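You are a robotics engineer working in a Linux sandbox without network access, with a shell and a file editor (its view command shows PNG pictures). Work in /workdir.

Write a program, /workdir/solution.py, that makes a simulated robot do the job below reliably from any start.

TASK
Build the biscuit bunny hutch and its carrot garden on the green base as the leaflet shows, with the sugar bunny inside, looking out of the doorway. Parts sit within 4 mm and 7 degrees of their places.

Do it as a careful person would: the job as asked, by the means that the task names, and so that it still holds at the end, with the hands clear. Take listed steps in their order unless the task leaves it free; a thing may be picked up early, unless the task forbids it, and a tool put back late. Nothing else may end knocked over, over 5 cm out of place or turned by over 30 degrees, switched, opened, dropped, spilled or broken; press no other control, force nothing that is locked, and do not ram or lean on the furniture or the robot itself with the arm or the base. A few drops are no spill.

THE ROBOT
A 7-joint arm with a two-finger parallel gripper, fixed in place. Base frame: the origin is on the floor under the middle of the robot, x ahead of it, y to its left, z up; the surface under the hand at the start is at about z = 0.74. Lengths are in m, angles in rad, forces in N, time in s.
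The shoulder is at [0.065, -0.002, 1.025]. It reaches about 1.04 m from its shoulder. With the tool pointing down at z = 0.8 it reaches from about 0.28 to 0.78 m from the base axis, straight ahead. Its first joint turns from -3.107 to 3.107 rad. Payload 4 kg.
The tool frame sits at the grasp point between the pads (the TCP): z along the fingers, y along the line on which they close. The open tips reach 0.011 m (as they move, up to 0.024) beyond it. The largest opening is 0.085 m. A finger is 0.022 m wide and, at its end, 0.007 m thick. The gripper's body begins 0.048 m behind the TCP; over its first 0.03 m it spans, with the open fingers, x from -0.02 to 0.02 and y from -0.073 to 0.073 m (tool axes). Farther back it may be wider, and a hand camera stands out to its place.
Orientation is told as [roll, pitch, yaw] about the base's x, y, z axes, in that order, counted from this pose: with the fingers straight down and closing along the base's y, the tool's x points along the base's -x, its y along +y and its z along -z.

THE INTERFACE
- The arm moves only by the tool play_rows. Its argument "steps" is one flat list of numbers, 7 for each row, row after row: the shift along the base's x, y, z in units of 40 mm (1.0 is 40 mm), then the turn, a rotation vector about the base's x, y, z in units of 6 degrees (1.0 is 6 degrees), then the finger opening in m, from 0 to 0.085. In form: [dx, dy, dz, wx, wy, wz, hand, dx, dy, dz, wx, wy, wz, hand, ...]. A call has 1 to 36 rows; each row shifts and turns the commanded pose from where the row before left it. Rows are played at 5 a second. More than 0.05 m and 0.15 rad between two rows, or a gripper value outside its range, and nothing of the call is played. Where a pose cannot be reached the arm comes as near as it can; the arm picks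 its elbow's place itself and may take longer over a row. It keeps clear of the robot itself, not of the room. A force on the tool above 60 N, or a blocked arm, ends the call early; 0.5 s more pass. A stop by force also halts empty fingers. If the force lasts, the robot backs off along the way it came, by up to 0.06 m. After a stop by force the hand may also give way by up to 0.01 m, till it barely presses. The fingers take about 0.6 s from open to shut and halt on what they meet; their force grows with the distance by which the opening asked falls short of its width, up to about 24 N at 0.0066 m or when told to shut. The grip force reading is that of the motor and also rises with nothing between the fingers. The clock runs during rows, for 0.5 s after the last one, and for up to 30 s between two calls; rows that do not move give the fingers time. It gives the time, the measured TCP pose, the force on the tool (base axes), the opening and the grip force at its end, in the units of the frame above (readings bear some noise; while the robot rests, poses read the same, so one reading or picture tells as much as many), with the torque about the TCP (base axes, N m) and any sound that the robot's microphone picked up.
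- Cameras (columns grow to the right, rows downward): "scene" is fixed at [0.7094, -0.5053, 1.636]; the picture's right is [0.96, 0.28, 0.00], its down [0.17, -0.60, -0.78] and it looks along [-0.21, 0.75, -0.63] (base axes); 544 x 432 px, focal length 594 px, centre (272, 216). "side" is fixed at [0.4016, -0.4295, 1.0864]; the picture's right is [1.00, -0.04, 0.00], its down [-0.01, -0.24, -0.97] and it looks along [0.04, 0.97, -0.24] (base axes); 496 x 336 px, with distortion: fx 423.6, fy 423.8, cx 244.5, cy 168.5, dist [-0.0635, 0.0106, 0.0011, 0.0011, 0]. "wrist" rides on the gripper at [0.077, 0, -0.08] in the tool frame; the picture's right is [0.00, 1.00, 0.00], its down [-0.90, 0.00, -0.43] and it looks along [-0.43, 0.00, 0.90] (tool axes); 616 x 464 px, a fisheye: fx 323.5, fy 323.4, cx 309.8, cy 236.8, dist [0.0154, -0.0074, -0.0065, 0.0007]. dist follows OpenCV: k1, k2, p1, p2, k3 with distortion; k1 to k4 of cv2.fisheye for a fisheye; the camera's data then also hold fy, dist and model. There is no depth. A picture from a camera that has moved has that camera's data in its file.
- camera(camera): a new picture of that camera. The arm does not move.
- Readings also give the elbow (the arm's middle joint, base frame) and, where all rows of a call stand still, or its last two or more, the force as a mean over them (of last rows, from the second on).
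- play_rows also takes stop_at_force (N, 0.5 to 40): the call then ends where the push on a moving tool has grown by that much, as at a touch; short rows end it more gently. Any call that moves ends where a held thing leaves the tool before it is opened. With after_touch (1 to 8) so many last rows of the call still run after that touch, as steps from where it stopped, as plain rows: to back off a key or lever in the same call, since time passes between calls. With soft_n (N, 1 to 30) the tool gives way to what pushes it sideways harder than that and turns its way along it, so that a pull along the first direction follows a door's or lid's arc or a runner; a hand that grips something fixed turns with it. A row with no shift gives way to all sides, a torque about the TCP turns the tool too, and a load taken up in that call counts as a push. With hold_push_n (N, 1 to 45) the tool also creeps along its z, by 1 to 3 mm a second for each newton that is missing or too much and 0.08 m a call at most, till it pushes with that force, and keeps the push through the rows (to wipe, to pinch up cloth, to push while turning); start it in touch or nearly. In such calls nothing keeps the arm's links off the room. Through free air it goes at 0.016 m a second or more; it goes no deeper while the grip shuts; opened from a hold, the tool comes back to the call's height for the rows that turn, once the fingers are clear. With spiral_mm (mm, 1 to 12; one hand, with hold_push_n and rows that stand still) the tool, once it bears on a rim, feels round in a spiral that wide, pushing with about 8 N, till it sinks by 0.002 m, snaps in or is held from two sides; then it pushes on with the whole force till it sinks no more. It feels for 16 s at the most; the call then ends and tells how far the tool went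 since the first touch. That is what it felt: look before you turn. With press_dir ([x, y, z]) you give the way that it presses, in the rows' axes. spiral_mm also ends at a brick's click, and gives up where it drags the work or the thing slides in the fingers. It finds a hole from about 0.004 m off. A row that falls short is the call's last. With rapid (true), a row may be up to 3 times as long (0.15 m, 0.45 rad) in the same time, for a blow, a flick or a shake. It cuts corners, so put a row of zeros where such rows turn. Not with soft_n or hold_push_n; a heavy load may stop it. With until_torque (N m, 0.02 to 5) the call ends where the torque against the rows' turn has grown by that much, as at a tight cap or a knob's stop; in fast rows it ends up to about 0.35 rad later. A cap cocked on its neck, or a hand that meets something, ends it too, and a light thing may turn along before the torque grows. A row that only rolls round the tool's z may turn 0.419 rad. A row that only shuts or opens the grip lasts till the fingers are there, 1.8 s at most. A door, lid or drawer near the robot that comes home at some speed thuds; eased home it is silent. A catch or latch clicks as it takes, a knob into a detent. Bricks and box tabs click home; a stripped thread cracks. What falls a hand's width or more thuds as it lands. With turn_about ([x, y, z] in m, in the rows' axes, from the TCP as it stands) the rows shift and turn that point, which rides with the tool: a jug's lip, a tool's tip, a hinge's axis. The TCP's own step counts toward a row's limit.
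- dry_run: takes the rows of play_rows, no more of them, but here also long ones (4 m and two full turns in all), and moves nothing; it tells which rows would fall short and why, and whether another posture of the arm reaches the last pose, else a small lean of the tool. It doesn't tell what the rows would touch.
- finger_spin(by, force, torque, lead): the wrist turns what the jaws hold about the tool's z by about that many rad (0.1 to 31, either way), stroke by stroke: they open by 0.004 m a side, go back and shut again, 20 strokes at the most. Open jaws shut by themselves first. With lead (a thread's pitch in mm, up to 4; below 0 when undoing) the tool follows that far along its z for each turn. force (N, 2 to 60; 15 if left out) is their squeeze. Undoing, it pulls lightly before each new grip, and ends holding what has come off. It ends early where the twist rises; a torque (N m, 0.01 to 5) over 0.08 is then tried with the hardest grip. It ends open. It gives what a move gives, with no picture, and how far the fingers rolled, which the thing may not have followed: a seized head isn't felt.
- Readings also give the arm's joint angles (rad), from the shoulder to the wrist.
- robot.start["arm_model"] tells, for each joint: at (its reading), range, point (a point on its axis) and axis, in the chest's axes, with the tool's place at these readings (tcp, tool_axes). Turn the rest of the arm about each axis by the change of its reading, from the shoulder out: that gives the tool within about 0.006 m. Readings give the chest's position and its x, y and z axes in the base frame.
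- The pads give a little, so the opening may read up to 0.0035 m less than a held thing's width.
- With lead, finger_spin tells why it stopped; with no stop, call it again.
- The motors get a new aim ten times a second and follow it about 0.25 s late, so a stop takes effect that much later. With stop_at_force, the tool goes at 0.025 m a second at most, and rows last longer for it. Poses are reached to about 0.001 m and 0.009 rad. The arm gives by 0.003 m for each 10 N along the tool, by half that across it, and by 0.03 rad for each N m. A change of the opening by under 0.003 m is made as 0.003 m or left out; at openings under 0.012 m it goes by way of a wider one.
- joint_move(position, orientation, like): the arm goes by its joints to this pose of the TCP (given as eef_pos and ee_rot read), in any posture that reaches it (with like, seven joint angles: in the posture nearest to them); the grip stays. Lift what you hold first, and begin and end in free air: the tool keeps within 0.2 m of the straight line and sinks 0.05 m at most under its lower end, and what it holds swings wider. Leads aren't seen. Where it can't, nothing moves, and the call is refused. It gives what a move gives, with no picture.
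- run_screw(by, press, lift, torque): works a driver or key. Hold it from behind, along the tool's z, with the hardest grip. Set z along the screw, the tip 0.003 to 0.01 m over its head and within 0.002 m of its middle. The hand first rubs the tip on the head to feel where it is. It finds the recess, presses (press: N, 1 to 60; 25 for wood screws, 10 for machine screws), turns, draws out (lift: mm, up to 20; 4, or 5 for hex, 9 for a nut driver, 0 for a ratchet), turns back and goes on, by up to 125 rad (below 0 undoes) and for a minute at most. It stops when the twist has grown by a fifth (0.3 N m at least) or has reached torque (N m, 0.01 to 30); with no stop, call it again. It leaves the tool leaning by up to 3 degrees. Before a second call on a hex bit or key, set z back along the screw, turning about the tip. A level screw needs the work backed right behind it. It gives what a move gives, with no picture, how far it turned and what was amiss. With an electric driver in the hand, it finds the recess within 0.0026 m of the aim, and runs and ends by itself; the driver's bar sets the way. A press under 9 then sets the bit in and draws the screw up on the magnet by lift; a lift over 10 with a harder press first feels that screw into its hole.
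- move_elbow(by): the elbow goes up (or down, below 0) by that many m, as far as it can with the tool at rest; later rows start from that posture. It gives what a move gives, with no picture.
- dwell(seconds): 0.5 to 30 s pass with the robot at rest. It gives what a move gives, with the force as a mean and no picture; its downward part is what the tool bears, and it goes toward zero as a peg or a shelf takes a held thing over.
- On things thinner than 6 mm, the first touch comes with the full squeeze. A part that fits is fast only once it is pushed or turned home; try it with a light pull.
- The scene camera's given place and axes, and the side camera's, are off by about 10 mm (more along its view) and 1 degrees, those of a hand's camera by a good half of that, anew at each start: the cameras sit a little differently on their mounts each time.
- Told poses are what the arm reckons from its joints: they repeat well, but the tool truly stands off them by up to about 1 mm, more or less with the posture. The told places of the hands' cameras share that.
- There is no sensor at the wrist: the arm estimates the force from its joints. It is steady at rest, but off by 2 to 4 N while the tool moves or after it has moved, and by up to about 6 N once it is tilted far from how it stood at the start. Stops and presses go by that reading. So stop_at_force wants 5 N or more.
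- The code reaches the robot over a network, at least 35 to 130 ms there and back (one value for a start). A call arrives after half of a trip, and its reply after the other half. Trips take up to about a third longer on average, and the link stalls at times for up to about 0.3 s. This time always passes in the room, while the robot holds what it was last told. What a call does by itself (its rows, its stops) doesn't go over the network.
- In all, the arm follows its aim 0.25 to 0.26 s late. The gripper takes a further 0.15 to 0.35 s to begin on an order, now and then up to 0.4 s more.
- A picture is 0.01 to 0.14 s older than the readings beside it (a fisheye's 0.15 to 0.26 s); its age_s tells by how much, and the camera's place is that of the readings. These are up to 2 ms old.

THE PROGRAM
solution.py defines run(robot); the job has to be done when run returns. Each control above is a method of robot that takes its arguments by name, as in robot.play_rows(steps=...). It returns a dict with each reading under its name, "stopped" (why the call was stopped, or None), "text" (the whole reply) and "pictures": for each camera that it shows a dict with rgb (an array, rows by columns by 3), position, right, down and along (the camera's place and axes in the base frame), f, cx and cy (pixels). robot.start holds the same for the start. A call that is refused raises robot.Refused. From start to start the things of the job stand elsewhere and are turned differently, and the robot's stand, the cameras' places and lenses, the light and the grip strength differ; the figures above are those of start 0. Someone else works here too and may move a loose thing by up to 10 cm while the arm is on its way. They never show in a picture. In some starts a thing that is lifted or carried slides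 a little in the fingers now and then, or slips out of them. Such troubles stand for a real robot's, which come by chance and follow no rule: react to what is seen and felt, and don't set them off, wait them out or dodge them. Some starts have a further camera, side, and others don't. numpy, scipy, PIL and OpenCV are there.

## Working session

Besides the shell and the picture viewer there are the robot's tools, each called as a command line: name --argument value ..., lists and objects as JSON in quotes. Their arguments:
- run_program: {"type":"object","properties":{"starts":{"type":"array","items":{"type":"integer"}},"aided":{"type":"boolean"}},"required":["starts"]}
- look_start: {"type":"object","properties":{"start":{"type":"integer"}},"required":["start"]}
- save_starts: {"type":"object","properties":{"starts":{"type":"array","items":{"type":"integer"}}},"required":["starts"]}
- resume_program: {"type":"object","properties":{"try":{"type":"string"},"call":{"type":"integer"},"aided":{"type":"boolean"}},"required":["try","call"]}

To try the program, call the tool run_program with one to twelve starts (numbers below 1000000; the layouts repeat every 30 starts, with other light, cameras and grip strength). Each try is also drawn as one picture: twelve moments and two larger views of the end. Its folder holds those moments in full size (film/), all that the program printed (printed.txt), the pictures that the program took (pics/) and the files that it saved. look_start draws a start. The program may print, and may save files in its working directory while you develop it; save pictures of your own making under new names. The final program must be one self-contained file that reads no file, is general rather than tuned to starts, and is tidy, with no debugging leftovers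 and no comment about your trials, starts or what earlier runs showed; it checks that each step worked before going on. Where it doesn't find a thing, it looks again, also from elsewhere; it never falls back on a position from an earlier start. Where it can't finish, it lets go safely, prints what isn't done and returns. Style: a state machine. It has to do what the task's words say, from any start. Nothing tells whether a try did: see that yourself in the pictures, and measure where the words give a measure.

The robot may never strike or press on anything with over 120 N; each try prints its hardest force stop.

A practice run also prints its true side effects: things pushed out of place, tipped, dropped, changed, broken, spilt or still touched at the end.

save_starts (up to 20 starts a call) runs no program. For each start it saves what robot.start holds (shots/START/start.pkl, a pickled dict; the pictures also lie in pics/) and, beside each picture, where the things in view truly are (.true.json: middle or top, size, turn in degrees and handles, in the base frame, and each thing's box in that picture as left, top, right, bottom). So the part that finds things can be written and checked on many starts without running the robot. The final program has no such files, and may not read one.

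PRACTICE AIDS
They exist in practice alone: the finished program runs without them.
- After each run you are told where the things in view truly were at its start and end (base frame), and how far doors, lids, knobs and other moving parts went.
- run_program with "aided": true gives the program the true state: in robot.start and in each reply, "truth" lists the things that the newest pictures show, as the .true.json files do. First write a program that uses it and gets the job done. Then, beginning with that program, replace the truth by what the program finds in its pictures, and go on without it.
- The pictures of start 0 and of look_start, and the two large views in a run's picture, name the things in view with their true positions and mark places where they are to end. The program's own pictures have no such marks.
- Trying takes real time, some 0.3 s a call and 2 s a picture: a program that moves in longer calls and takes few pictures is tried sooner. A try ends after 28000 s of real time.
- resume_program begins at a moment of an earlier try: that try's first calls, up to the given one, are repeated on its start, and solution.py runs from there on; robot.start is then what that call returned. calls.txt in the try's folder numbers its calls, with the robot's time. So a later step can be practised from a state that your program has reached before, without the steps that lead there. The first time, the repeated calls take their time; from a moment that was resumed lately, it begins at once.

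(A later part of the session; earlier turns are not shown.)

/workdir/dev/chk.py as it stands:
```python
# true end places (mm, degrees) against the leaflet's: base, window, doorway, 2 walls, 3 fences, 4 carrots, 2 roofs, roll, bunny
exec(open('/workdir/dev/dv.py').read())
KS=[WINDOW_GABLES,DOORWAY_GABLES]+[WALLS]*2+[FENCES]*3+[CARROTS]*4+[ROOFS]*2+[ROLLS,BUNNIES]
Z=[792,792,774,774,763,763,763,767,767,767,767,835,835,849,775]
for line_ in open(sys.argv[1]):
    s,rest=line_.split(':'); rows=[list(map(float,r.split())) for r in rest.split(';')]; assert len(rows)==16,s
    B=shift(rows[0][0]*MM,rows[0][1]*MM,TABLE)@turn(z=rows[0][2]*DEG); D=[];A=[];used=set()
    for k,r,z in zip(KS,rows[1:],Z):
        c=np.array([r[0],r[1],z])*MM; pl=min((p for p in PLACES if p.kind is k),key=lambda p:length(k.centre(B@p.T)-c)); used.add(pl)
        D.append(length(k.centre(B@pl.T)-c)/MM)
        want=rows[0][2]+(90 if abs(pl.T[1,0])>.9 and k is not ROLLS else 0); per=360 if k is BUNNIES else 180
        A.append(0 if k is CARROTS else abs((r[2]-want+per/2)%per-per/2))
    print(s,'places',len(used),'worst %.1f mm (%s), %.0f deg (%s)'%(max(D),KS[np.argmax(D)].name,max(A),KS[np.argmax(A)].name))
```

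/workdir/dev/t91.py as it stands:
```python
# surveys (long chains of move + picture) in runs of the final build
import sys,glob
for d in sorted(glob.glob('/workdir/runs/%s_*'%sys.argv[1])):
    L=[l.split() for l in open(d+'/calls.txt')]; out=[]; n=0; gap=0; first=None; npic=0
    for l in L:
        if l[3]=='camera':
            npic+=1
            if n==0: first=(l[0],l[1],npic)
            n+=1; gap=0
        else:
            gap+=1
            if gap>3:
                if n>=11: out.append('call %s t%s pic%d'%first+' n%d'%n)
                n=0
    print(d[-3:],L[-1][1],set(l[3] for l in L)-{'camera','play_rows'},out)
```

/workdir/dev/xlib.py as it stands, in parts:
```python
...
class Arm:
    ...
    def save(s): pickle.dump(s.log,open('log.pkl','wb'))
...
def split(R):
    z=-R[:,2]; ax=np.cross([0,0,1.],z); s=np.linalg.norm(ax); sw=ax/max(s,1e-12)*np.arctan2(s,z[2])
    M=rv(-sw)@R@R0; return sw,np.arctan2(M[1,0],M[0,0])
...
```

View /workdir/view/a.png

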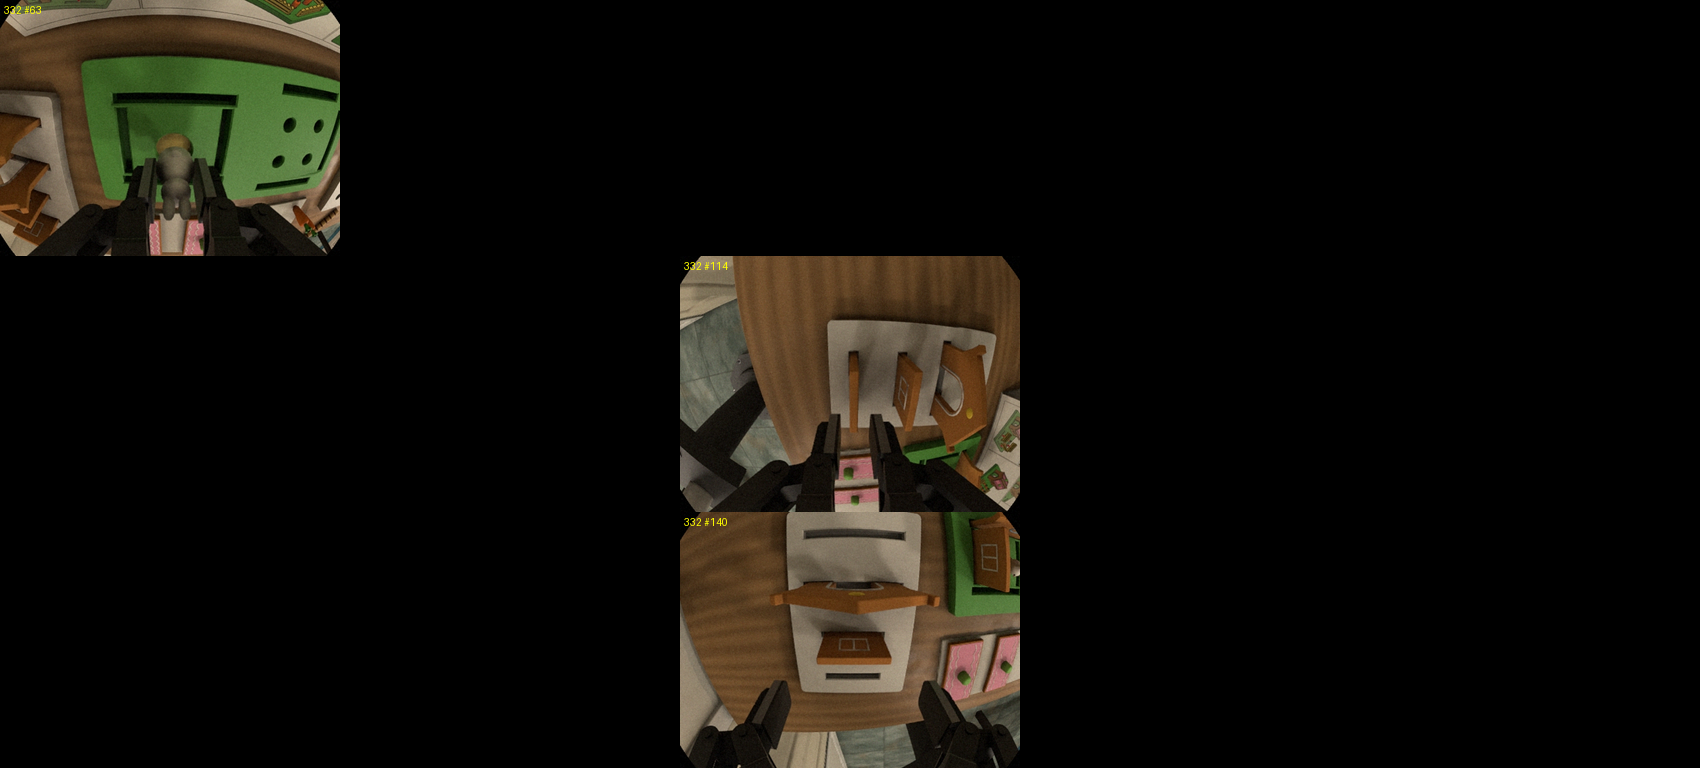

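View /workdir/view/b.png

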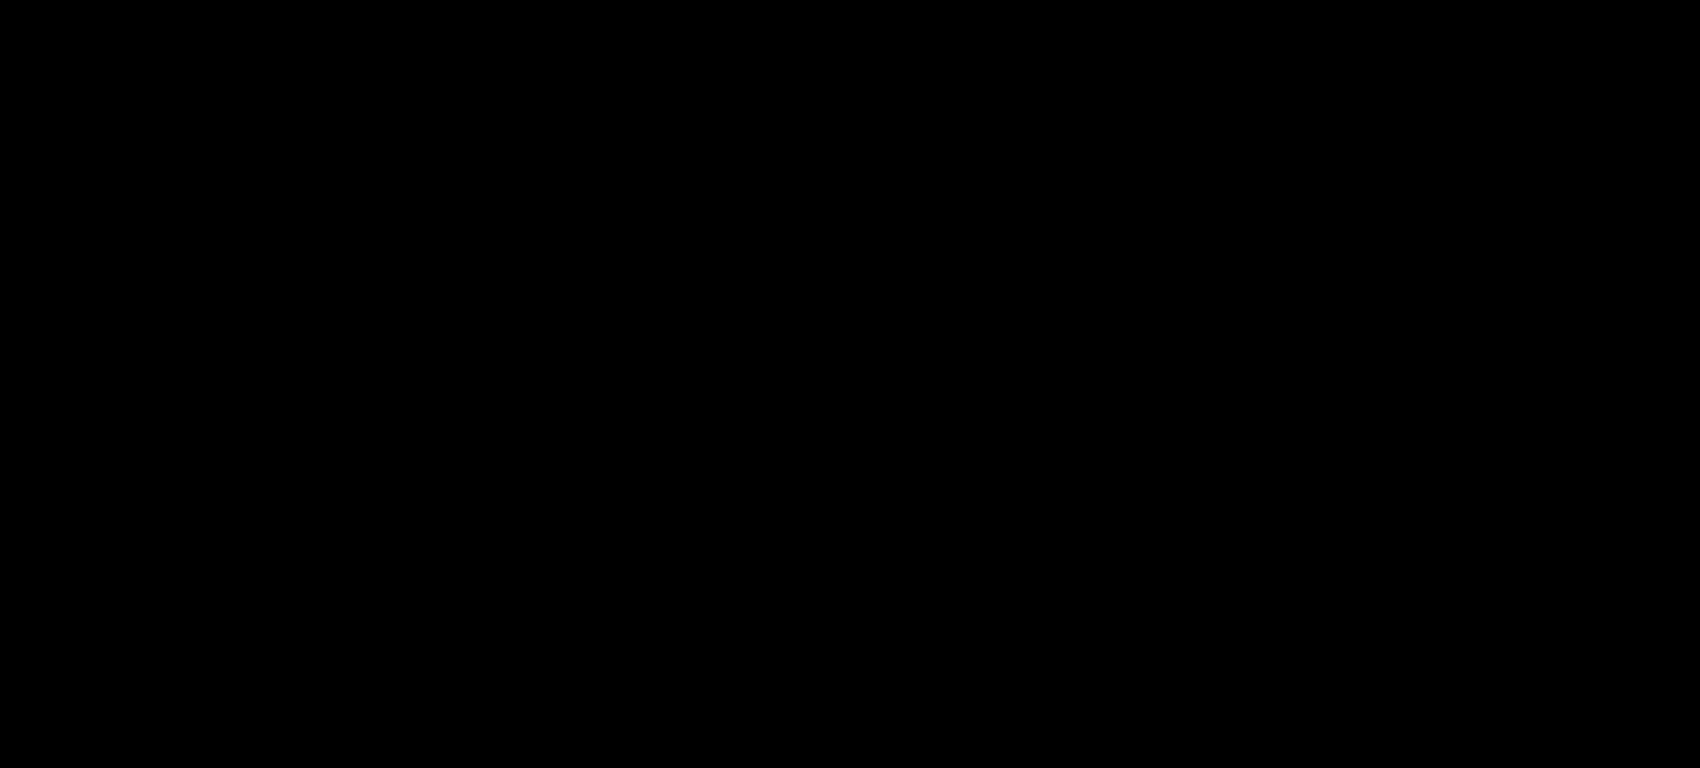

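```bash
cd /workdir && cat > dev/t92.py <<'EOF'
import sys,glob
from PIL import Image,ImageDraw
rows=[a.split(':') for a in sys.argv[2:]]
W=Image.new('RGB',(5*340,len(rows)*256))
for j,(run,ids) in enumerate(rows):
    d=sorted(glob.glob('/workdir/runs/*start%s'%run))[-1]
    F=sorted(glob.glob(d+'/pics/*_wrist.png'),key=lambda f:int(f.split('/')[-1].split('_')[0]))
    for i,n in enumerate(ids.split(',')):
        im=Image.open(F[int(n)-1]).convert('RGB').resize((340,256),Image.LANCZOS).point(lambda v:min(255,v*1.4))
        ImageDraw.Draw(im).text((4,4),'%s #%s'%(run,n),fill=(255,255,0)); W.paste(im,(i*340,j*256))
W.save('/workdir/view/'+sys.argv[1])
EOF
python dev/t92.py c.png 332:64,65,66,68,80 332:113,114,115,117,128 332:139,140,141,143,154 && python dev/t92.py d.png 334:51,52,53,55,67 334:88,89,90,92,104 337:88,89,90,92,103
```

```text
(no output)
```

View /workdir/view/c.png

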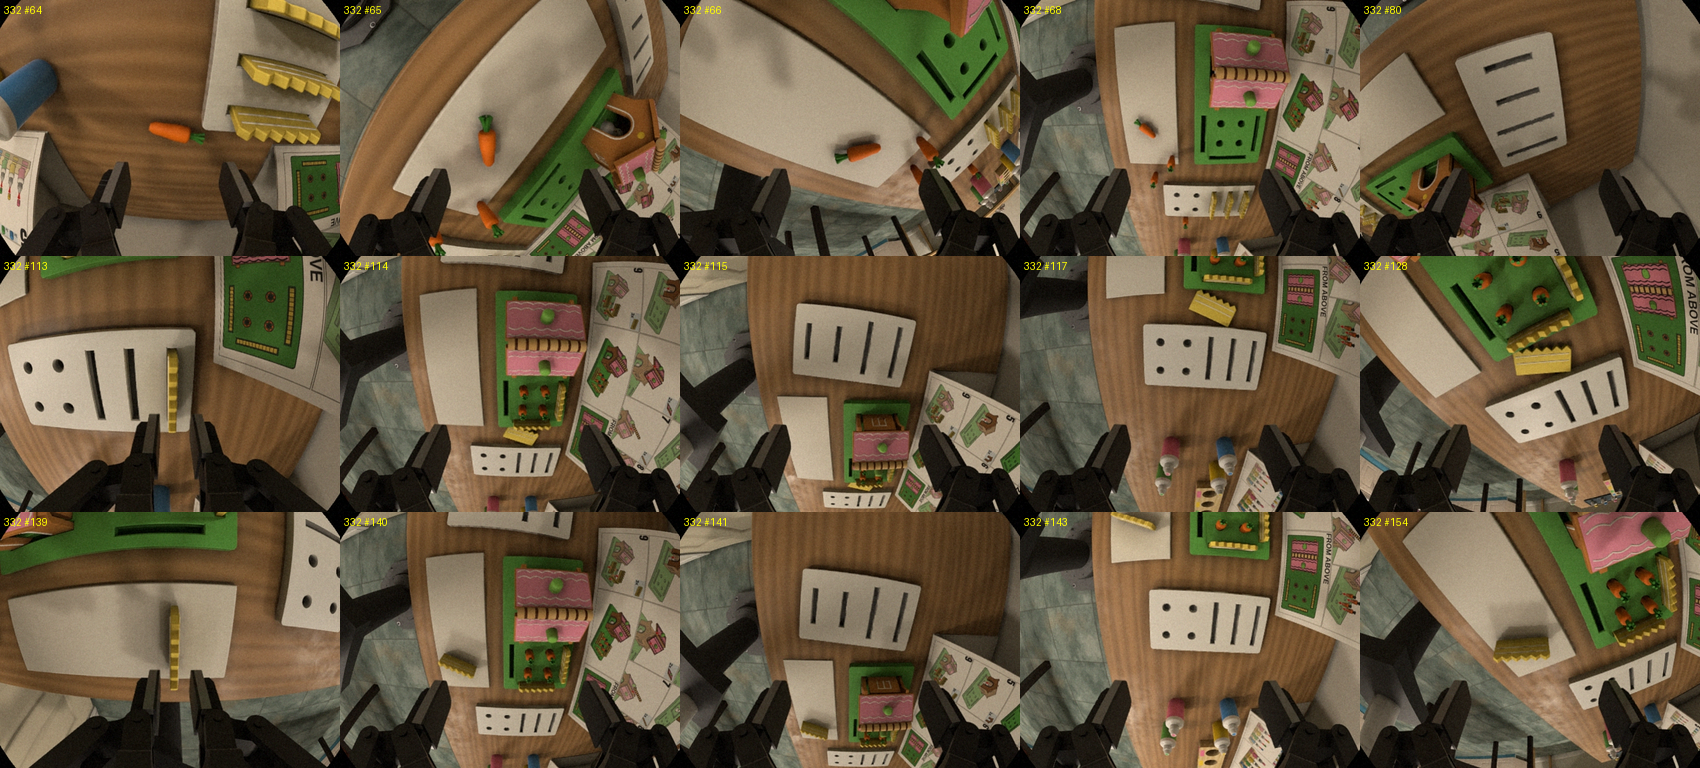

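View /workdir/view/d.png

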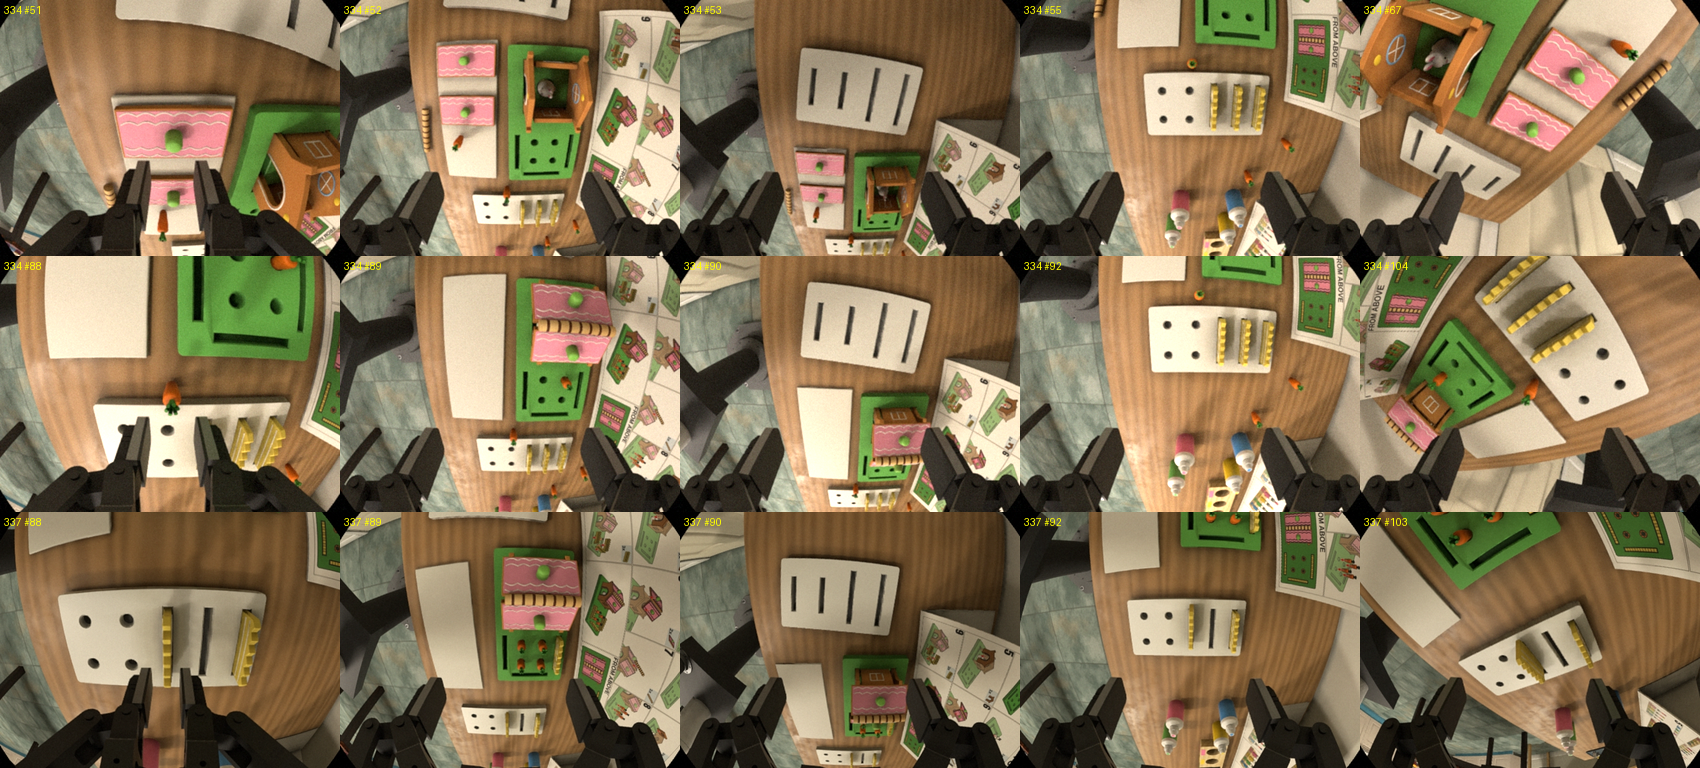

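run_program --starts '[340,341,342,343,344,345,346,347,348,349]' --aided false

```text
start 340: the program ran to its end; ended at 786 s after 435 calls; force stops 0; side effects: none; picture: runs/039_start340/film.png
truly, at the start (base frame, m): garden base middle [0.446, 0.463, 0.748], turned -48.0 degrees; window gable middle [0.269, 0.666, 0.792], turned -32.0 degrees; doorway gable middle [0.243, 0.624, 0.792], turned -32.0 degrees; biscuit wall middle [0.216, 0.581, 0.774], turned -32.0 degrees; biscuit wall middle [0.19, 0.539, 0.774], turned -32.0 degrees; sugar fence middle [0.627, 0.327, 0.763], turned -47.0 degrees; sugar fence middle [0.599, 0.301, 0.763], turned -47.0 degrees; sugar fence middle [0.572, 0.275, 0.763], turned -47.0 degrees; marzipan carrot middle [0.412, 0.285, 0.768], turned 37.0 degrees; marzipan carrot middle [0.523, 0.103, 0.763], turned -131.0 degrees; marzipan carrot middle [0.297, 0.286, 0.763], turned 64.0 degrees; marzipan carrot middle [0.43, 0.226, 0.763], turned 161.0 degrees; biscuit roof middle [0.258, 0.442, 0.757], turned -45.0 degrees; biscuit roof middle [0.318, 0.382, 0.757], turned -45.0 degrees; wafer roll middle [0.366, 0.334, 0.751], turned -45.0 degrees; sugar bunny middle [0.406, 0.189, 0.765], turned -113.0 degrees
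truly, at the end (base frame, m): garden base middle [0.446, 0.463, 0.748], turned -48.0 degrees; window gable middle [0.432, 0.533, 0.792], turned -48.0 degrees; doorway gable middle [0.377, 0.483, 0.792], turned -48.0 degrees; biscuit wall middle [0.431, 0.478, 0.774], turned -138.0 degrees; biscuit wall middle [0.379, 0.536, 0.774], turned -137.0 degrees; sugar fence middle [0.521, 0.38, 0.763], turned -138.0 degrees; sugar fence middle [0.45, 0.383, 0.763], turned 132.0 degrees; sugar fence middle [0.524, 0.45, 0.763], turned 132.0 degrees; marzipan carrot middle [0.485, 0.391, 0.767], turned 81.0 degrees; marzipan carrot middle [0.486, 0.445, 0.767], turned 19.0 degrees; marzipan carrot middle [0.514, 0.417, 0.767], turned 60.0 degrees; marzipan carrot middle [0.459, 0.421, 0.767], turned -25.0 degrees; biscuit roof middle [0.425, 0.485, 0.835], turned -48.0 degrees; biscuit roof middle [0.385, 0.531, 0.835], turned -48.0 degrees; wafer roll middle [0.405, 0.509, 0.849], turned -48.0 degrees; sugar bunny middle [0.402, 0.504, 0.775], turned -47.0 degrees
The hutch and its garden are built.

start 341: the program ran to its end; ended at 755 s after 434 calls; force stops 0; side effects: none; picture: runs/039_start341/film.png
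truly, at the start (base frame, m): garden base middle [0.347, 0.56, 0.748], turned -48.0 degrees; window gable middle [0.168, 0.688, 0.792], turned -69.0 degrees; doorway gable middle [0.121, 0.67, 0.792], turned -69.0 degrees; biscuit wall middle [0.075, 0.652, 0.774], turned -69.0 degrees; biscuit wall middle [0.028, 0.634, 0.774], turned -69.0 degrees; sugar fence middle [0.549, 0.423, 0.763], turned -45.0 degrees; sugar fence middle [0.522, 0.396, 0.763], turned -45.0 degrees; sugar fence middle [0.495, 0.369, 0.763], turned -45.0 degrees; marzipan carrot middle [0.349, 0.308, 0.763], turned -138.0 degrees; marzipan carrot middle [0.421, 0.219, 0.763], turned -62.0 degrees; marzipan carrot middle [0.606, 0.35, 0.763], turned 120.0 degrees; marzipan carrot middle [0.388, 0.292, 0.763], turned 153.0 degrees; biscuit roof middle [0.161, 0.511, 0.757], turned 121.0 degrees; biscuit roof middle [0.247, 0.453, 0.757], turned -45.0 degrees; wafer roll middle [0.295, 0.405, 0.751], turned -45.0 degrees; sugar bunny middle [0.529, 0.227, 0.765], turned -129.0 degrees
truly, at the end (base frame, m): garden base middle [0.347, 0.56, 0.748], turned -48.0 degrees; window gable middle [0.335, 0.629, 0.792], turned -48.0 degrees; doorway gable middle [0.28, 0.579, 0.792], turned -48.0 degrees; biscuit wall middle [0.333, 0.576, 0.774], turned -138.0 degrees; biscuit wall middle [0.281, 0.633, 0.774], turned -138.0 degrees; sugar fence middle [0.422, 0.476, 0.763], turned -138.0 degrees; sugar fence middle [0.351, 0.481, 0.763], turned 132.0 degrees; sugar fence middle [0.426, 0.547, 0.763], turned 132.0 degrees; marzipan carrot middle [0.414, 0.512, 0.767], turned -139.0 degrees; marzipan carrot middle [0.388, 0.542, 0.767], turned 102.0 degrees; marzipan carrot middle [0.387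, 0.487, 0.767], turned 164.0 degrees; marzipan carrot middle [0.36, 0.516, 0.767], turned -29.0 degrees; biscuit roof middle [0.286, 0.626, 0.835], turned -48.0 degrees; biscuit roof middle [0.328, 0.582, 0.835], turned -48.0 degrees; wafer roll middle [0.307, 0.603, 0.849], turned -48.0 degrees; sugar bunny middle [0.304, 0.6, 0.775], turned -49.0 degrees
The hutch and its garden are built.

start 342: the program ran to its end; ended at 812 s after 443 calls; force stops 0; side effects: none; picture: runs/039_start342/film.png
truly, at the start (base frame, m): garden base middle [0.454, 0.528, 0.748], turned -45.0 degrees; window gable middle [0.299, 0.684, 0.792], turned -45.0 degrees; doorway gable middle [0.263, 0.649, 0.792], turned -45.0 degrees; biscuit wall middle [0.227, 0.614, 0.774], turned -45.0 degrees; biscuit wall middle [0.192, 0.579, 0.774], turned -45.0 degrees; sugar fence middle [0.661, 0.378, 0.763], turned -45.0 degrees; sugar fence middle [0.634, 0.351, 0.763], turned -45.0 degrees; sugar fence middle [0.607, 0.325, 0.763], turned -45.0 degrees; marzipan carrot middle [0.519, 0.373, 0.763], turned -81.0 degrees; marzipan carrot middle [0.552, 0.187, 0.763], turned 32.0 degrees; marzipan carrot middle [0.749, 0.395, 0.763], turned -79.0 degrees; marzipan carrot middle [0.715, 0.252, 0.763], turned -59.0 degrees; biscuit roof middle [0.284, 0.463, 0.757], turned -41.0 degrees; biscuit roof middle [0.348, 0.407, 0.757], turned -41.0 degrees; wafer roll middle [0.395, 0.329, 0.751], turned -30.0 degrees; sugar bunny middle [0.476, 0.336, 0.77], turned 65.0 degrees
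truly, at the end (base frame, m): garden base middle [0.454, 0.528, 0.748], turned -45.0 degrees; window gable middle [0.437, 0.595, 0.792], turned -45.0 degrees; doorway gable middle [0.385, 0.545, 0.792], turned -45.0 degrees; biscuit wall middle [0.439, 0.543, 0.774], turned -135.0 degrees; biscuit wall middle [0.383, 0.597, 0.774], turned -135.0 degrees; sugar fence middle [0.533, 0.448, 0.763], turned -135.0 degrees; sugar fence middle [0.462, 0.448, 0.763], turned 135.0 degrees; sugar fence middle [0.533, 0.519, 0.763], turned 135.0 degrees; marzipan carrot middle [0.524, 0.485, 0.767], turned -83.0 degrees; marzipan carrot middle [0.495, 0.512, 0.767], turned -163.0 degrees; marzipan carrot middle [0.496, 0.457, 0.767], turned -93.0 degrees; marzipan carrot middle [0.468, 0.487, 0.767], turned 121.0 degrees; biscuit roof middle [0.432, 0.548, 0.835], turned -46.0 degrees; biscuit roof middle [0.39, 0.592, 0.835], turned 134.0 degrees; wafer roll middle [0.413, 0.571, 0.849], turned -46.0 degrees; sugar bunny middle [0.409, 0.567, 0.775], turned -42.0 degrees
The hutch and its garden are built.

start 343: the program ran to its end; ended at 1043 s after 567 calls; force stops 0; side effects: none; picture: runs/039_start343/film.png
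truly, at the start (base frame, m): garden base middle [0.4, 0.513, 0.748], turned -45.0 degrees; window gable middle [0.248, 0.714, 0.792], turned -42.0 degrees; doorway gable middle [0.215, 0.676, 0.792], turned -42.0 degrees; biscuit wall middle [0.182, 0.639, 0.774], turned -42.0 degrees; biscuit wall middle [0.148, 0.602, 0.774], turned -42.0 degrees; sugar fence middle [0.59, 0.378, 0.763], turned -45.0 degrees; sugar fence middle [0.564, 0.351, 0.763], turned -45.0 degrees; sugar fence middle [0.537, 0.325, 0.763], turned -45.0 degrees; marzipan carrot middle [0.475, 0.359, 0.763], turned -40.0 degrees; marzipan carrot middle [0.534, 0.178, 0.763], turned -20.0 degrees; marzipan carrot middle [0.415, 0.218, 0.763], turned 109.0 degrees; marzipan carrot middle [0.696, 0.331, 0.763], turned -96.0 degrees; biscuit roof middle [0.144, 0.481, 0.755], turned 53.0 degrees; biscuit roof middle [0.283, 0.417, 0.757], turned -45.0 degrees; wafer roll middle [0.235, 0.516, 0.751], turned -102.0 degrees; sugar bunny middle [0.385, 0.252, 0.765], turned 168.0 degrees
truly, at the end (base frame, m): garden base middle [0.4, 0.513, 0.748], turned -45.0 degrees; window gable middle [0.384, 0.58, 0.792], turned 135.0 degrees; doorway gable middle [0.332, 0.53, 0.792], turned -45.0 degrees; biscuit wall middle [0.385, 0.527, 0.774], turned -135.0 degrees; biscuit wall middle [0.329, 0.582, 0.774], turned -135.0 degrees; sugar fence middle [0.479, 0.433, 0.763], turned -135.0 degrees; sugar fence middle [0.408, 0.434, 0.763], turned 135.0 degrees; sugar fence middle [0.48, 0.504, 0.763], turned 135.0 degrees; marzipan carrot middle [0.441, 0.497, 0.767], turned 125.0 degrees; marzipan carrot middle [0.47, 0.469, 0.767], turned -21.0 degrees; marzipan carrot middle [0.414, 0.471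, 0.767], turned -67.0 degrees; marzipan carrot middle [0.443, 0.442, 0.767], turned -50.0 degrees; biscuit roof middle [0.337, 0.577, 0.835], turned 135.0 degrees; biscuit roof middle [0.379, 0.533, 0.835], turned -45.0 degrees; wafer roll middle [0.358, 0.555, 0.849], turned 135.0 degrees; sugar bunny middle [0.353, 0.552, 0.775], turned -43.0 degrees
The hutch and its garden are built.

start 344: the program ran to its end; ended at 762 s after 433 calls; force stops 0; side effects: none; picture: runs/039_start344/film.png
truly, at the start (base frame, m): garden base middle [0.435, 0.477, 0.748], turned -45.0 degrees; window gable middle [0.258, 0.636, 0.792], turned -44.0 degrees; doorway gable middle [0.223, 0.6, 0.792], turned -44.0 degrees; biscuit wall middle [0.188, 0.565, 0.774], turned -44.0 degrees; biscuit wall middle [0.154, 0.529, 0.774], turned -44.0 degrees; sugar fence middle [0.613, 0.362, 0.763], turned -42.0 degrees; sugar fence middle [0.587, 0.334, 0.763], turned -42.0 degrees; sugar fence middle [0.562, 0.306, 0.763], turned -42.0 degrees; marzipan carrot middle [0.361, 0.243, 0.763], turned -79.0 degrees; marzipan carrot middle [0.464, 0.152, 0.763], turned -127.0 degrees; marzipan carrot middle [0.703, 0.231, 0.763], turned 96.0 degrees; marzipan carrot middle [0.691, 0.278, 0.763], turned 179.0 degrees; biscuit roof middle [0.233, 0.435, 0.757], turned -26.0 degrees; biscuit roof middle [0.318, 0.382, 0.757], turned -45.0 degrees; wafer roll middle [0.407, 0.33, 0.751], turned 133.0 degrees; sugar bunny middle [0.417, 0.216, 0.765], turned -115.0 degrees
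truly, at the end (base frame, m): garden base middle [0.435, 0.477, 0.748], turned -45.0 degrees; window gable middle [0.419, 0.546, 0.792], turned -46.0 degrees; doorway gable middle [0.366, 0.494, 0.792], turned -45.0 degrees; biscuit wall middle [0.419, 0.492, 0.774], turned -135.0 degrees; biscuit wall middle [0.365, 0.547, 0.774], turned -135.0 degrees; sugar fence middle [0.514, 0.468, 0.763], turned 135.0 degrees; sugar fence middle [0.442, 0.398, 0.763], turned 135.0 degrees; sugar fence middle [0.513, 0.397, 0.763], turned -135.0 degrees; marzipan carrot middle [0.476, 0.462, 0.767], turned 86.0 degrees; marzipan carrot middle [0.449, 0.436, 0.767], turned 53.0 degrees; marzipan carrot middle [0.505, 0.433, 0.767], turned 95.0 degrees; marzipan carrot middle [0.478, 0.406, 0.767], turned -136.0 degrees; biscuit roof middle [0.413, 0.497, 0.835], turned -46.0 degrees; biscuit roof middle [0.372, 0.542, 0.835], turned 134.0 degrees; wafer roll middle [0.392, 0.52, 0.849], turned 134.0 degrees; sugar bunny middle [0.389, 0.517, 0.775], turned -44.0 degrees
The hutch and its garden are built.

start 345: the program ran to its end; ended at 921 s after 499 calls; force stops 0; side effects: none; picture: runs/039_start345/film.png
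truly, at the start (base frame, m): garden base middle [0.386, 0.444, 0.748], turned -46.0 degrees; window gable middle [0.227, 0.655, 0.792], turned -43.0 degrees; doorway gable middle [0.192, 0.618, 0.792], turned -43.0 degrees; biscuit wall middle [0.158, 0.582, 0.774], turned -43.0 degrees; biscuit wall middle [0.124, 0.545, 0.774], turned -43.0 degrees; sugar fence middle [0.59, 0.308, 0.763], turned -45.0 degrees; sugar fence middle [0.564, 0.281, 0.763], turned -45.0 degrees; sugar fence middle [0.537, 0.254, 0.763], turned -45.0 degrees; marzipan carrot middle [0.617, 0.198, 0.763], turned -123.0 degrees; marzipan carrot middle [0.37, 0.197, 0.763], turned 116.0 degrees; marzipan carrot middle [0.45, 0.282, 0.763], turned 30.0 degrees; marzipan carrot middle [0.436, 0.107, 0.763], turned -87.0 degrees; biscuit roof middle [0.209, 0.416, 0.757], turned -43.0 degrees; biscuit roof middle [0.272, 0.358, 0.757], turned -43.0 degrees; wafer roll middle [0.535, 0.082, 0.746], turned 58.0 degrees; sugar bunny middle [0.284, 0.285, 0.77], turned -172.0 degrees
truly, at the end (base frame, m): garden base middle [0.386, 0.444, 0.748], turned -46.0 degrees; window gable middle [0.371, 0.512, 0.792], turned -46.0 degrees; doorway gable middle [0.317, 0.461, 0.792], turned -46.0 degrees; biscuit wall middle [0.372, 0.458, 0.774], turned -136.0 degrees; biscuit wall middle [0.317, 0.514, 0.774], turned -136.0 degrees; sugar fence middle [0.466, 0.433, 0.763], turned 134.0 degrees; sugar fence middle [0.394, 0.364, 0.763], turned 134.0 degrees; sugar fence middle [0.465, 0.364, 0.763], turned -135.0 degrees; marzipan carrot middle [0.456, 0.399, 0.767], turned -123.0 degrees; marzipan carrot middle [0.401, 0.401, 0.767], turned -63.0 degrees; marzipan carrot middle [0.428,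 0.373, 0.767], turned 75.0 degrees; marzipan carrot middle [0.428, 0.427, 0.767], turned 62.0 degrees; biscuit roof middle [0.364, 0.464, 0.835], turned -47.0 degrees; biscuit roof middle [0.323, 0.509, 0.835], turned -47.0 degrees; wafer roll middle [0.344, 0.487, 0.849], turned -47.0 degrees; sugar bunny middle [0.341, 0.482, 0.775], turned -46.0 degrees
The hutch and its garden are built.

start 346: the program ran to its end; ended at 764 s after 444 calls; force stops 0; side effects: none; picture: runs/039_start346/film.png
truly, at the start (base frame, m): garden base middle [0.542, 0.514, 0.748], turned -46.0 degrees; window gable middle [0.327, 0.704, 0.792], turned -22.0 degrees; doorway gable middle [0.308, 0.658, 0.792], turned -22.0 degrees; biscuit wall middle [0.289, 0.612, 0.774], turned -22.0 degrees; biscuit wall middle [0.27, 0.565, 0.774], turned -22.0 degrees; sugar fence middle [0.717, 0.378, 0.763], turned -45.0 degrees; sugar fence middle [0.69, 0.351, 0.763], turned -45.0 degrees; sugar fence middle [0.663, 0.324, 0.763], turned -45.0 degrees; marzipan carrot middle [0.561, 0.201, 0.763], turned 159.0 degrees; marzipan carrot middle [0.732, 0.158, 0.763], turned -81.0 degrees; marzipan carrot middle [0.802, 0.371, 0.763], turned 39.0 degrees; marzipan carrot middle [0.77, 0.273, 0.763], turned -78.0 degrees; biscuit roof middle [0.363, 0.489, 0.757], turned -44.0 degrees; biscuit roof middle [0.424, 0.43, 0.757], turned -44.0 degrees; wafer roll middle [0.346, 0.397, 0.746], turned -131.0 degrees; sugar bunny middle [0.46, 0.279, 0.765], turned -178.0 degrees
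truly, at the end (base frame, m): garden base middle [0.542, 0.513, 0.748], turned -46.0 degrees; window gable middle [0.528, 0.583, 0.792], turned 134.0 degrees; doorway gable middle [0.475, 0.531, 0.792], turned -46.0 degrees; biscuit wall middle [0.529, 0.529, 0.774], turned -136.0 degrees; biscuit wall middle [0.473, 0.585, 0.774], turned -136.0 degrees; sugar fence middle [0.622, 0.503, 0.763], turned 134.0 degrees; sugar fence middle [0.549, 0.434, 0.763], turned 134.0 degrees; sugar fence middle [0.619, 0.432, 0.763], turned -136.0 degrees; marzipan carrot middle [0.584, 0.497, 0.767], turned -37.0 degrees; marzipan carrot middle [0.556, 0.472, 0.767], turned 99.0 degrees; marzipan carrot middle [0.584, 0.443, 0.767], turned 55.0 degrees; marzipan carrot middle [0.611, 0.468, 0.767], turned -108.0 degrees; biscuit roof middle [0.48, 0.578, 0.835], turned -46.0 degrees; biscuit roof middle [0.522, 0.534, 0.835], turned -46.0 degrees; wafer roll middle [0.5, 0.555, 0.849], turned -46.0 degrees; sugar bunny middle [0.496, 0.553, 0.775], turned -46.0 degrees
The hutch and its garden are built.

start 347: the program ran to its end; ended at 774 s after 454 calls; force stops 0; side effects: none; picture: runs/039_start347/film.png
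truly, at the start (base frame, m): garden base middle [0.47, 0.513, 0.748], turned -45.0 degrees; window gable middle [0.303, 0.715, 0.792], turned -43.0 degrees; doorway gable middle [0.269, 0.678, 0.792], turned -43.0 degrees; biscuit wall middle [0.235, 0.641, 0.774], turned -43.0 degrees; biscuit wall middle [0.201, 0.605, 0.774], turned -43.0 degrees; sugar fence middle [0.658, 0.372, 0.763], turned -17.0 degrees; sugar fence middle [0.646, 0.336, 0.763], turned -17.0 degrees; sugar fence middle [0.635, 0.299, 0.763], turned -17.0 degrees; marzipan carrot middle [0.34, 0.341, 0.763], turned 32.0 degrees; marzipan carrot middle [0.472, 0.371, 0.768], turned 127.0 degrees; marzipan carrot middle [0.374, 0.351, 0.768], turned -143.0 degrees; marzipan carrot middle [0.516, 0.173, 0.763], turned 41.0 degrees; biscuit roof middle [0.289, 0.394, 0.755], turned -135.0 degrees; biscuit roof middle [0.407, 0.414, 0.757], turned 35.0 degrees; wafer roll middle [0.421, 0.296, 0.751], turned 39.0 degrees; sugar bunny middle [0.151, 0.561, 0.765], turned 180.0 degrees
truly, at the end (base frame, m): garden base middle [0.471, 0.512, 0.748], turned -45.0 degrees; window gable middle [0.455, 0.581, 0.792], turned -45.0 degrees; doorway gable middle [0.402, 0.528, 0.792], turned -45.0 degrees; biscuit wall middle [0.456, 0.527, 0.774], turned -135.0 degrees; biscuit wall middle [0.4, 0.582, 0.774], turned -135.0 degrees; sugar fence middle [0.55, 0.433, 0.763], turned 45.0 degrees; sugar fence middle [0.48, 0.433, 0.763], turned -45.0 degrees; sugar fence middle [0.55, 0.503, 0.763], turned 135.0 degrees; marzipan carrot middle [0.512, 0.498, 0.767], turned 166.0 degrees; marzipan carrot middle [0.541, 0.469, 0.767], turned 126.0 degrees; marzipan carrot middle [0.514, 0.442, 0.767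], turned -98.0 degrees; marzipan carrot middle [0.486, 0.47, 0.767], turned -139.0 degrees; biscuit roof middle [0.407, 0.576, 0.835], turned 135.0 degrees; biscuit roof middle [0.449, 0.533, 0.835], turned 135.0 degrees; wafer roll middle [0.428, 0.554, 0.849], turned 135.0 degrees; sugar bunny middle [0.425, 0.55, 0.775], turned -44.0 degrees
The hutch and its garden are built.

start 348: the program ran to its end; ended at 750 s after 430 calls; force stops 0; side effects: none; picture: runs/039_start348/film.png
truly, at the start (base frame, m): garden base middle [0.358, 0.548, 0.748], turned -43.0 degrees; window gable middle [0.159, 0.732, 0.792], turned -22.0 degrees; doorway gable middle [0.14, 0.685, 0.792], turned -22.0 degrees; biscuit wall middle [0.12, 0.639, 0.774], turned -22.0 degrees; biscuit wall middle [0.101, 0.593, 0.774], turned -22.0 degrees; sugar fence middle [0.555, 0.414, 0.763], turned -45.0 degrees; sugar fence middle [0.528, 0.387, 0.763], turned -45.0 degrees; sugar fence middle [0.501, 0.36, 0.763], turned -45.0 degrees; marzipan carrot middle [0.582, 0.319, 0.763], turned 124.0 degrees; marzipan carrot middle [0.269, 0.315, 0.763], turned -121.0 degrees; marzipan carrot middle [0.629, 0.42, 0.763], turned 65.0 degrees; marzipan carrot middle [0.47, 0.428, 0.763], turned 139.0 degrees; biscuit roof middle [0.187, 0.513, 0.757], turned -45.0 degrees; biscuit roof middle [0.247, 0.453, 0.757], turned -45.0 degrees; wafer roll middle [0.295, 0.405, 0.751], turned -45.0 degrees; sugar bunny middle [0.432, 0.214, 0.765], turned 41.0 degrees
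truly, at the end (base frame, m): garden base middle [0.358, 0.548, 0.748], turned -43.0 degrees; window gable middle [0.34, 0.615, 0.792], turned -43.0 degrees; doorway gable middle [0.289, 0.562, 0.792], turned -43.0 degrees; biscuit wall middle [0.342, 0.562, 0.774], turned -133.0 degrees; biscuit wall middle [0.285, 0.616, 0.774], turned -133.0 degrees; sugar fence middle [0.368, 0.469, 0.763], turned 137.0 degrees; sugar fence middle [0.44, 0.472, 0.763], turned -133.0 degrees; sugar fence middle [0.437, 0.541, 0.763], turned 137.0 degrees; marzipan carrot middle [0.403, 0.479, 0.767], turned 169.0 degrees; marzipan carrot middle [0.374, 0.506, 0.767], turned 59.0 degrees; marzipan carrot middle [0.43, 0.507, 0.767], turned 64.0 degrees; marzipan carrot middle [0.4, 0.534, 0.767], turned -56.0 degrees; biscuit roof middle [0.292, 0.609, 0.835], turned 137.0 degrees; biscuit roof middle [0.336, 0.567, 0.835], turned 137.0 degrees; wafer roll middle [0.315, 0.589, 0.849], turned -43.0 degrees; sugar bunny middle [0.309, 0.586, 0.775], turned -41.0 degrees
The hutch and its garden are built.

start 349: the program ran to its end; ended at 755 s after 437 calls; force stops 0; side effects: none; picture: runs/039_start349/film.png
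truly, at the start (base frame, m): garden base middle [0.364, 0.619, 0.748], turned -45.0 degrees; window gable middle [0.162, 0.749, 0.792], turned -45.0 degrees; doorway gable middle [0.126, 0.713, 0.792], turned -45.0 degrees; biscuit wall middle [0.091, 0.678, 0.774], turned -45.0 degrees; biscuit wall middle [0.056, 0.642, 0.774], turned -45.0 degrees; sugar fence middle [0.555, 0.484, 0.763], turned -45.0 degrees; sugar fence middle [0.528, 0.457, 0.763], turned -45.0 degrees; sugar fence middle [0.501, 0.431, 0.763], turned -45.0 degrees; marzipan carrot middle [0.593, 0.346, 0.763], turned -116.0 degrees; marzipan carrot middle [0.233, 0.43, 0.763], turned 85.0 degrees; marzipan carrot middle [0.343, 0.344, 0.763], turned 85.0 degrees; marzipan carrot middle [0.402, 0.295, 0.763], turned -152.0 degrees; biscuit roof middle [0.194, 0.589, 0.757], turned -46.0 degrees; biscuit roof middle [0.253, 0.528, 0.757], turned -46.0 degrees; wafer roll middle [0.372, 0.478, 0.751], turned 38.0 degrees; sugar bunny middle [0.318, 0.47, 0.77], turned 121.0 degrees
truly, at the end (base frame, m): garden base middle [0.364, 0.619, 0.748], turned -45.0 degrees; window gable middle [0.348, 0.687, 0.792], turned -45.0 degrees; doorway gable middle [0.296, 0.634, 0.792], turned -45.0 degrees; biscuit wall middle [0.35, 0.632, 0.774], turned 45.0 degrees; biscuit wall middle [0.294, 0.689, 0.774], turned -135.0 degrees; sugar fence middle [0.373, 0.539, 0.763], turned 135.0 degrees; sugar fence middle [0.443, 0.539, 0.763], turned -135.0 degrees; sugar fence middle [0.443, 0.61, 0.763], turned 135.0 degrees; marzipan carrot middle [0.407, 0.548, 0.767], turned -71.0 degrees; marzipan carrot middle [0.435, 0.575, 0.767], turned 86.0 degrees; marzipan carrot middle [0.379, 0.577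, 0.767], turned -94.0 degrees; marzipan carrot middle [0.406, 0.603, 0.767], turned 13.0 degrees; biscuit roof middle [0.344, 0.639, 0.835], turned 136.0 degrees; biscuit roof middle [0.299, 0.681, 0.835], turned -44.0 degrees; wafer roll middle [0.321, 0.66, 0.849], turned 136.0 degrees; sugar bunny middle [0.317, 0.658, 0.775], turned -42.0 degrees
The hutch and its garden are built.
```

```bash
cd /workdir && export OMP_NUM_THREADS=1 && cat > dev/end340.txt <<'EOF'
340:446 463 -48;432 533 -48;377 483 -48;431 478 -138;379 536 -137;521 380 -138;450 383 132;524 450 132;485 391;486 445;514 417;459 421;425 485 -48;385 531 -48;405 509 -48;402 504 -47
341:347 560 -48;335 629 -48;280 579 -48;333 576 -138;281 633 -138;422 476 -138;351 481 132;426 547 132;414 512;388 542;387 487;360 516;286 626 -48;328 582 -48;307 603 -48;304 600 -49
342:454 528 -45;437 595 -45;385 545 -45;439 543 -135;383 597 -135;533 448 -135;462 448 135;533 519 135;524 485;495 512;496 457;468 487;432 548 -46;390 592 134;413 571 -46;409 567 -42
343:400 513 -45;384 580 135;332 530 -45;385 527 -135;329 582 -135;479 433 -135;408 434 135;480 504 135;441 497;470 469;414 471;443 442;337 577 135;379 533 -45;358 555 135;353 552 -43
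344:435 477 -45;419 546 -46;366 494 -45;419 492 -135;365 547 -135;514 468 135;442 398 135;513 397 -135;476 462;449 436;505 433;478 406;413 497 -46;372 542 134;392 520 134;389 517 -44
345:386 444 -46;371 512 -46;317 461 -46;372 458 -136;317 514 -136;466 433 134;394 364 134;465 364 -135;456 399;401 401;428 373;428 427;364 464 -47;323 509 -47;344 487 -47;341 482 -46
346:542 513 -46;528 583 134;475 531 -46;529 529 -136;473 585 -136;622 503 134;549 434 134;619 432 -136;584 497;556 472;584 443;611 468;480 578 -46;522 534 -46;500 555 -46;496 553 -46
347:471 512 -45;455 581 -45;402 528 -45;456 527 -135;400 582 -135;550 433 45;480 433 -45;550 503 135;512 498;541 469;514 442;486 470;407 576 135;449 533 135;428 554 135;425 550 -44
348:358 548 -43;340 615 -43;289 562 -43;342 562 -133;285 616 -133;368 469 137;440 472 -133;437 541 137;403 479;374 506;430 507;400 534;292 609 137;336 567 137;315 589 -43;309 586 -41
349:364 619 -45;348 687 -45;296 634 -45;350 632 45;294 689 -135;373 539 135;443 539 -135;443 610 135;407 548;435 575;379 577;406 603;344 639 136;299 681 -44;321 660 136;317 658 -42
EOF
python dev/chk.py dev/end340.txt; python dev/t91.py 039
```

```text
340 places 15 worst 1.7 mm (wafer roll), 1 deg (biscuit wall)
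341 places 15 worst 1.9 mm (sugar bunny), 1 deg (sugar bunny)
342 places 15 worst 1.8 mm (window gable), 3 deg (sugar bunny)
343 places 15 worst 1.8 mm (sugar bunny), 2 deg (sugar bunny)
344 places 15 worst 1.5 mm (sugar fence), 1 deg (window gable)
345 places 15 worst 2.4 mm (sugar bunny), 1 deg (sugar fence)
346 places 15 worst 1.9 mm (biscuit wall), 0 deg (window gable)
347 places 15 worst 1.7 mm (sugar bunny), 1 deg (sugar bunny)
348 places 15 worst 2.4 mm (sugar bunny), 2 deg (sugar bunny)
349 places 15 worst 2.3 mm (biscuit roof), 3 deg (sugar bunny)
340 786.1 set() ['call 1 t0.1 pic1 n19']
341 755.4 set() ['call 1 t0.1 pic1 n19']
342 812.1 set() ['call 1 t0.1 pic1 n19']
343 1043.0 set() ['call 1 t0.1 pic1 n19', 'call 295 t530.5 pic68 n18']
344 762.4 set() ['call 1 t0.1 pic1 n19']
345 920.9 set() ['call 1 t0.1 pic1 n19', 'call 206 t382.7 pic53 n21']
346 764.2 set() ['call 1 t0.1 pic1 n19']
347 774.3 set() ['call 1 t0.1 pic1 n19']
348 749.7 set() ['call 1 t0.1 pic1 n19']
349 755.2 set() ['call 1 t0.0 pic1 n19']
```

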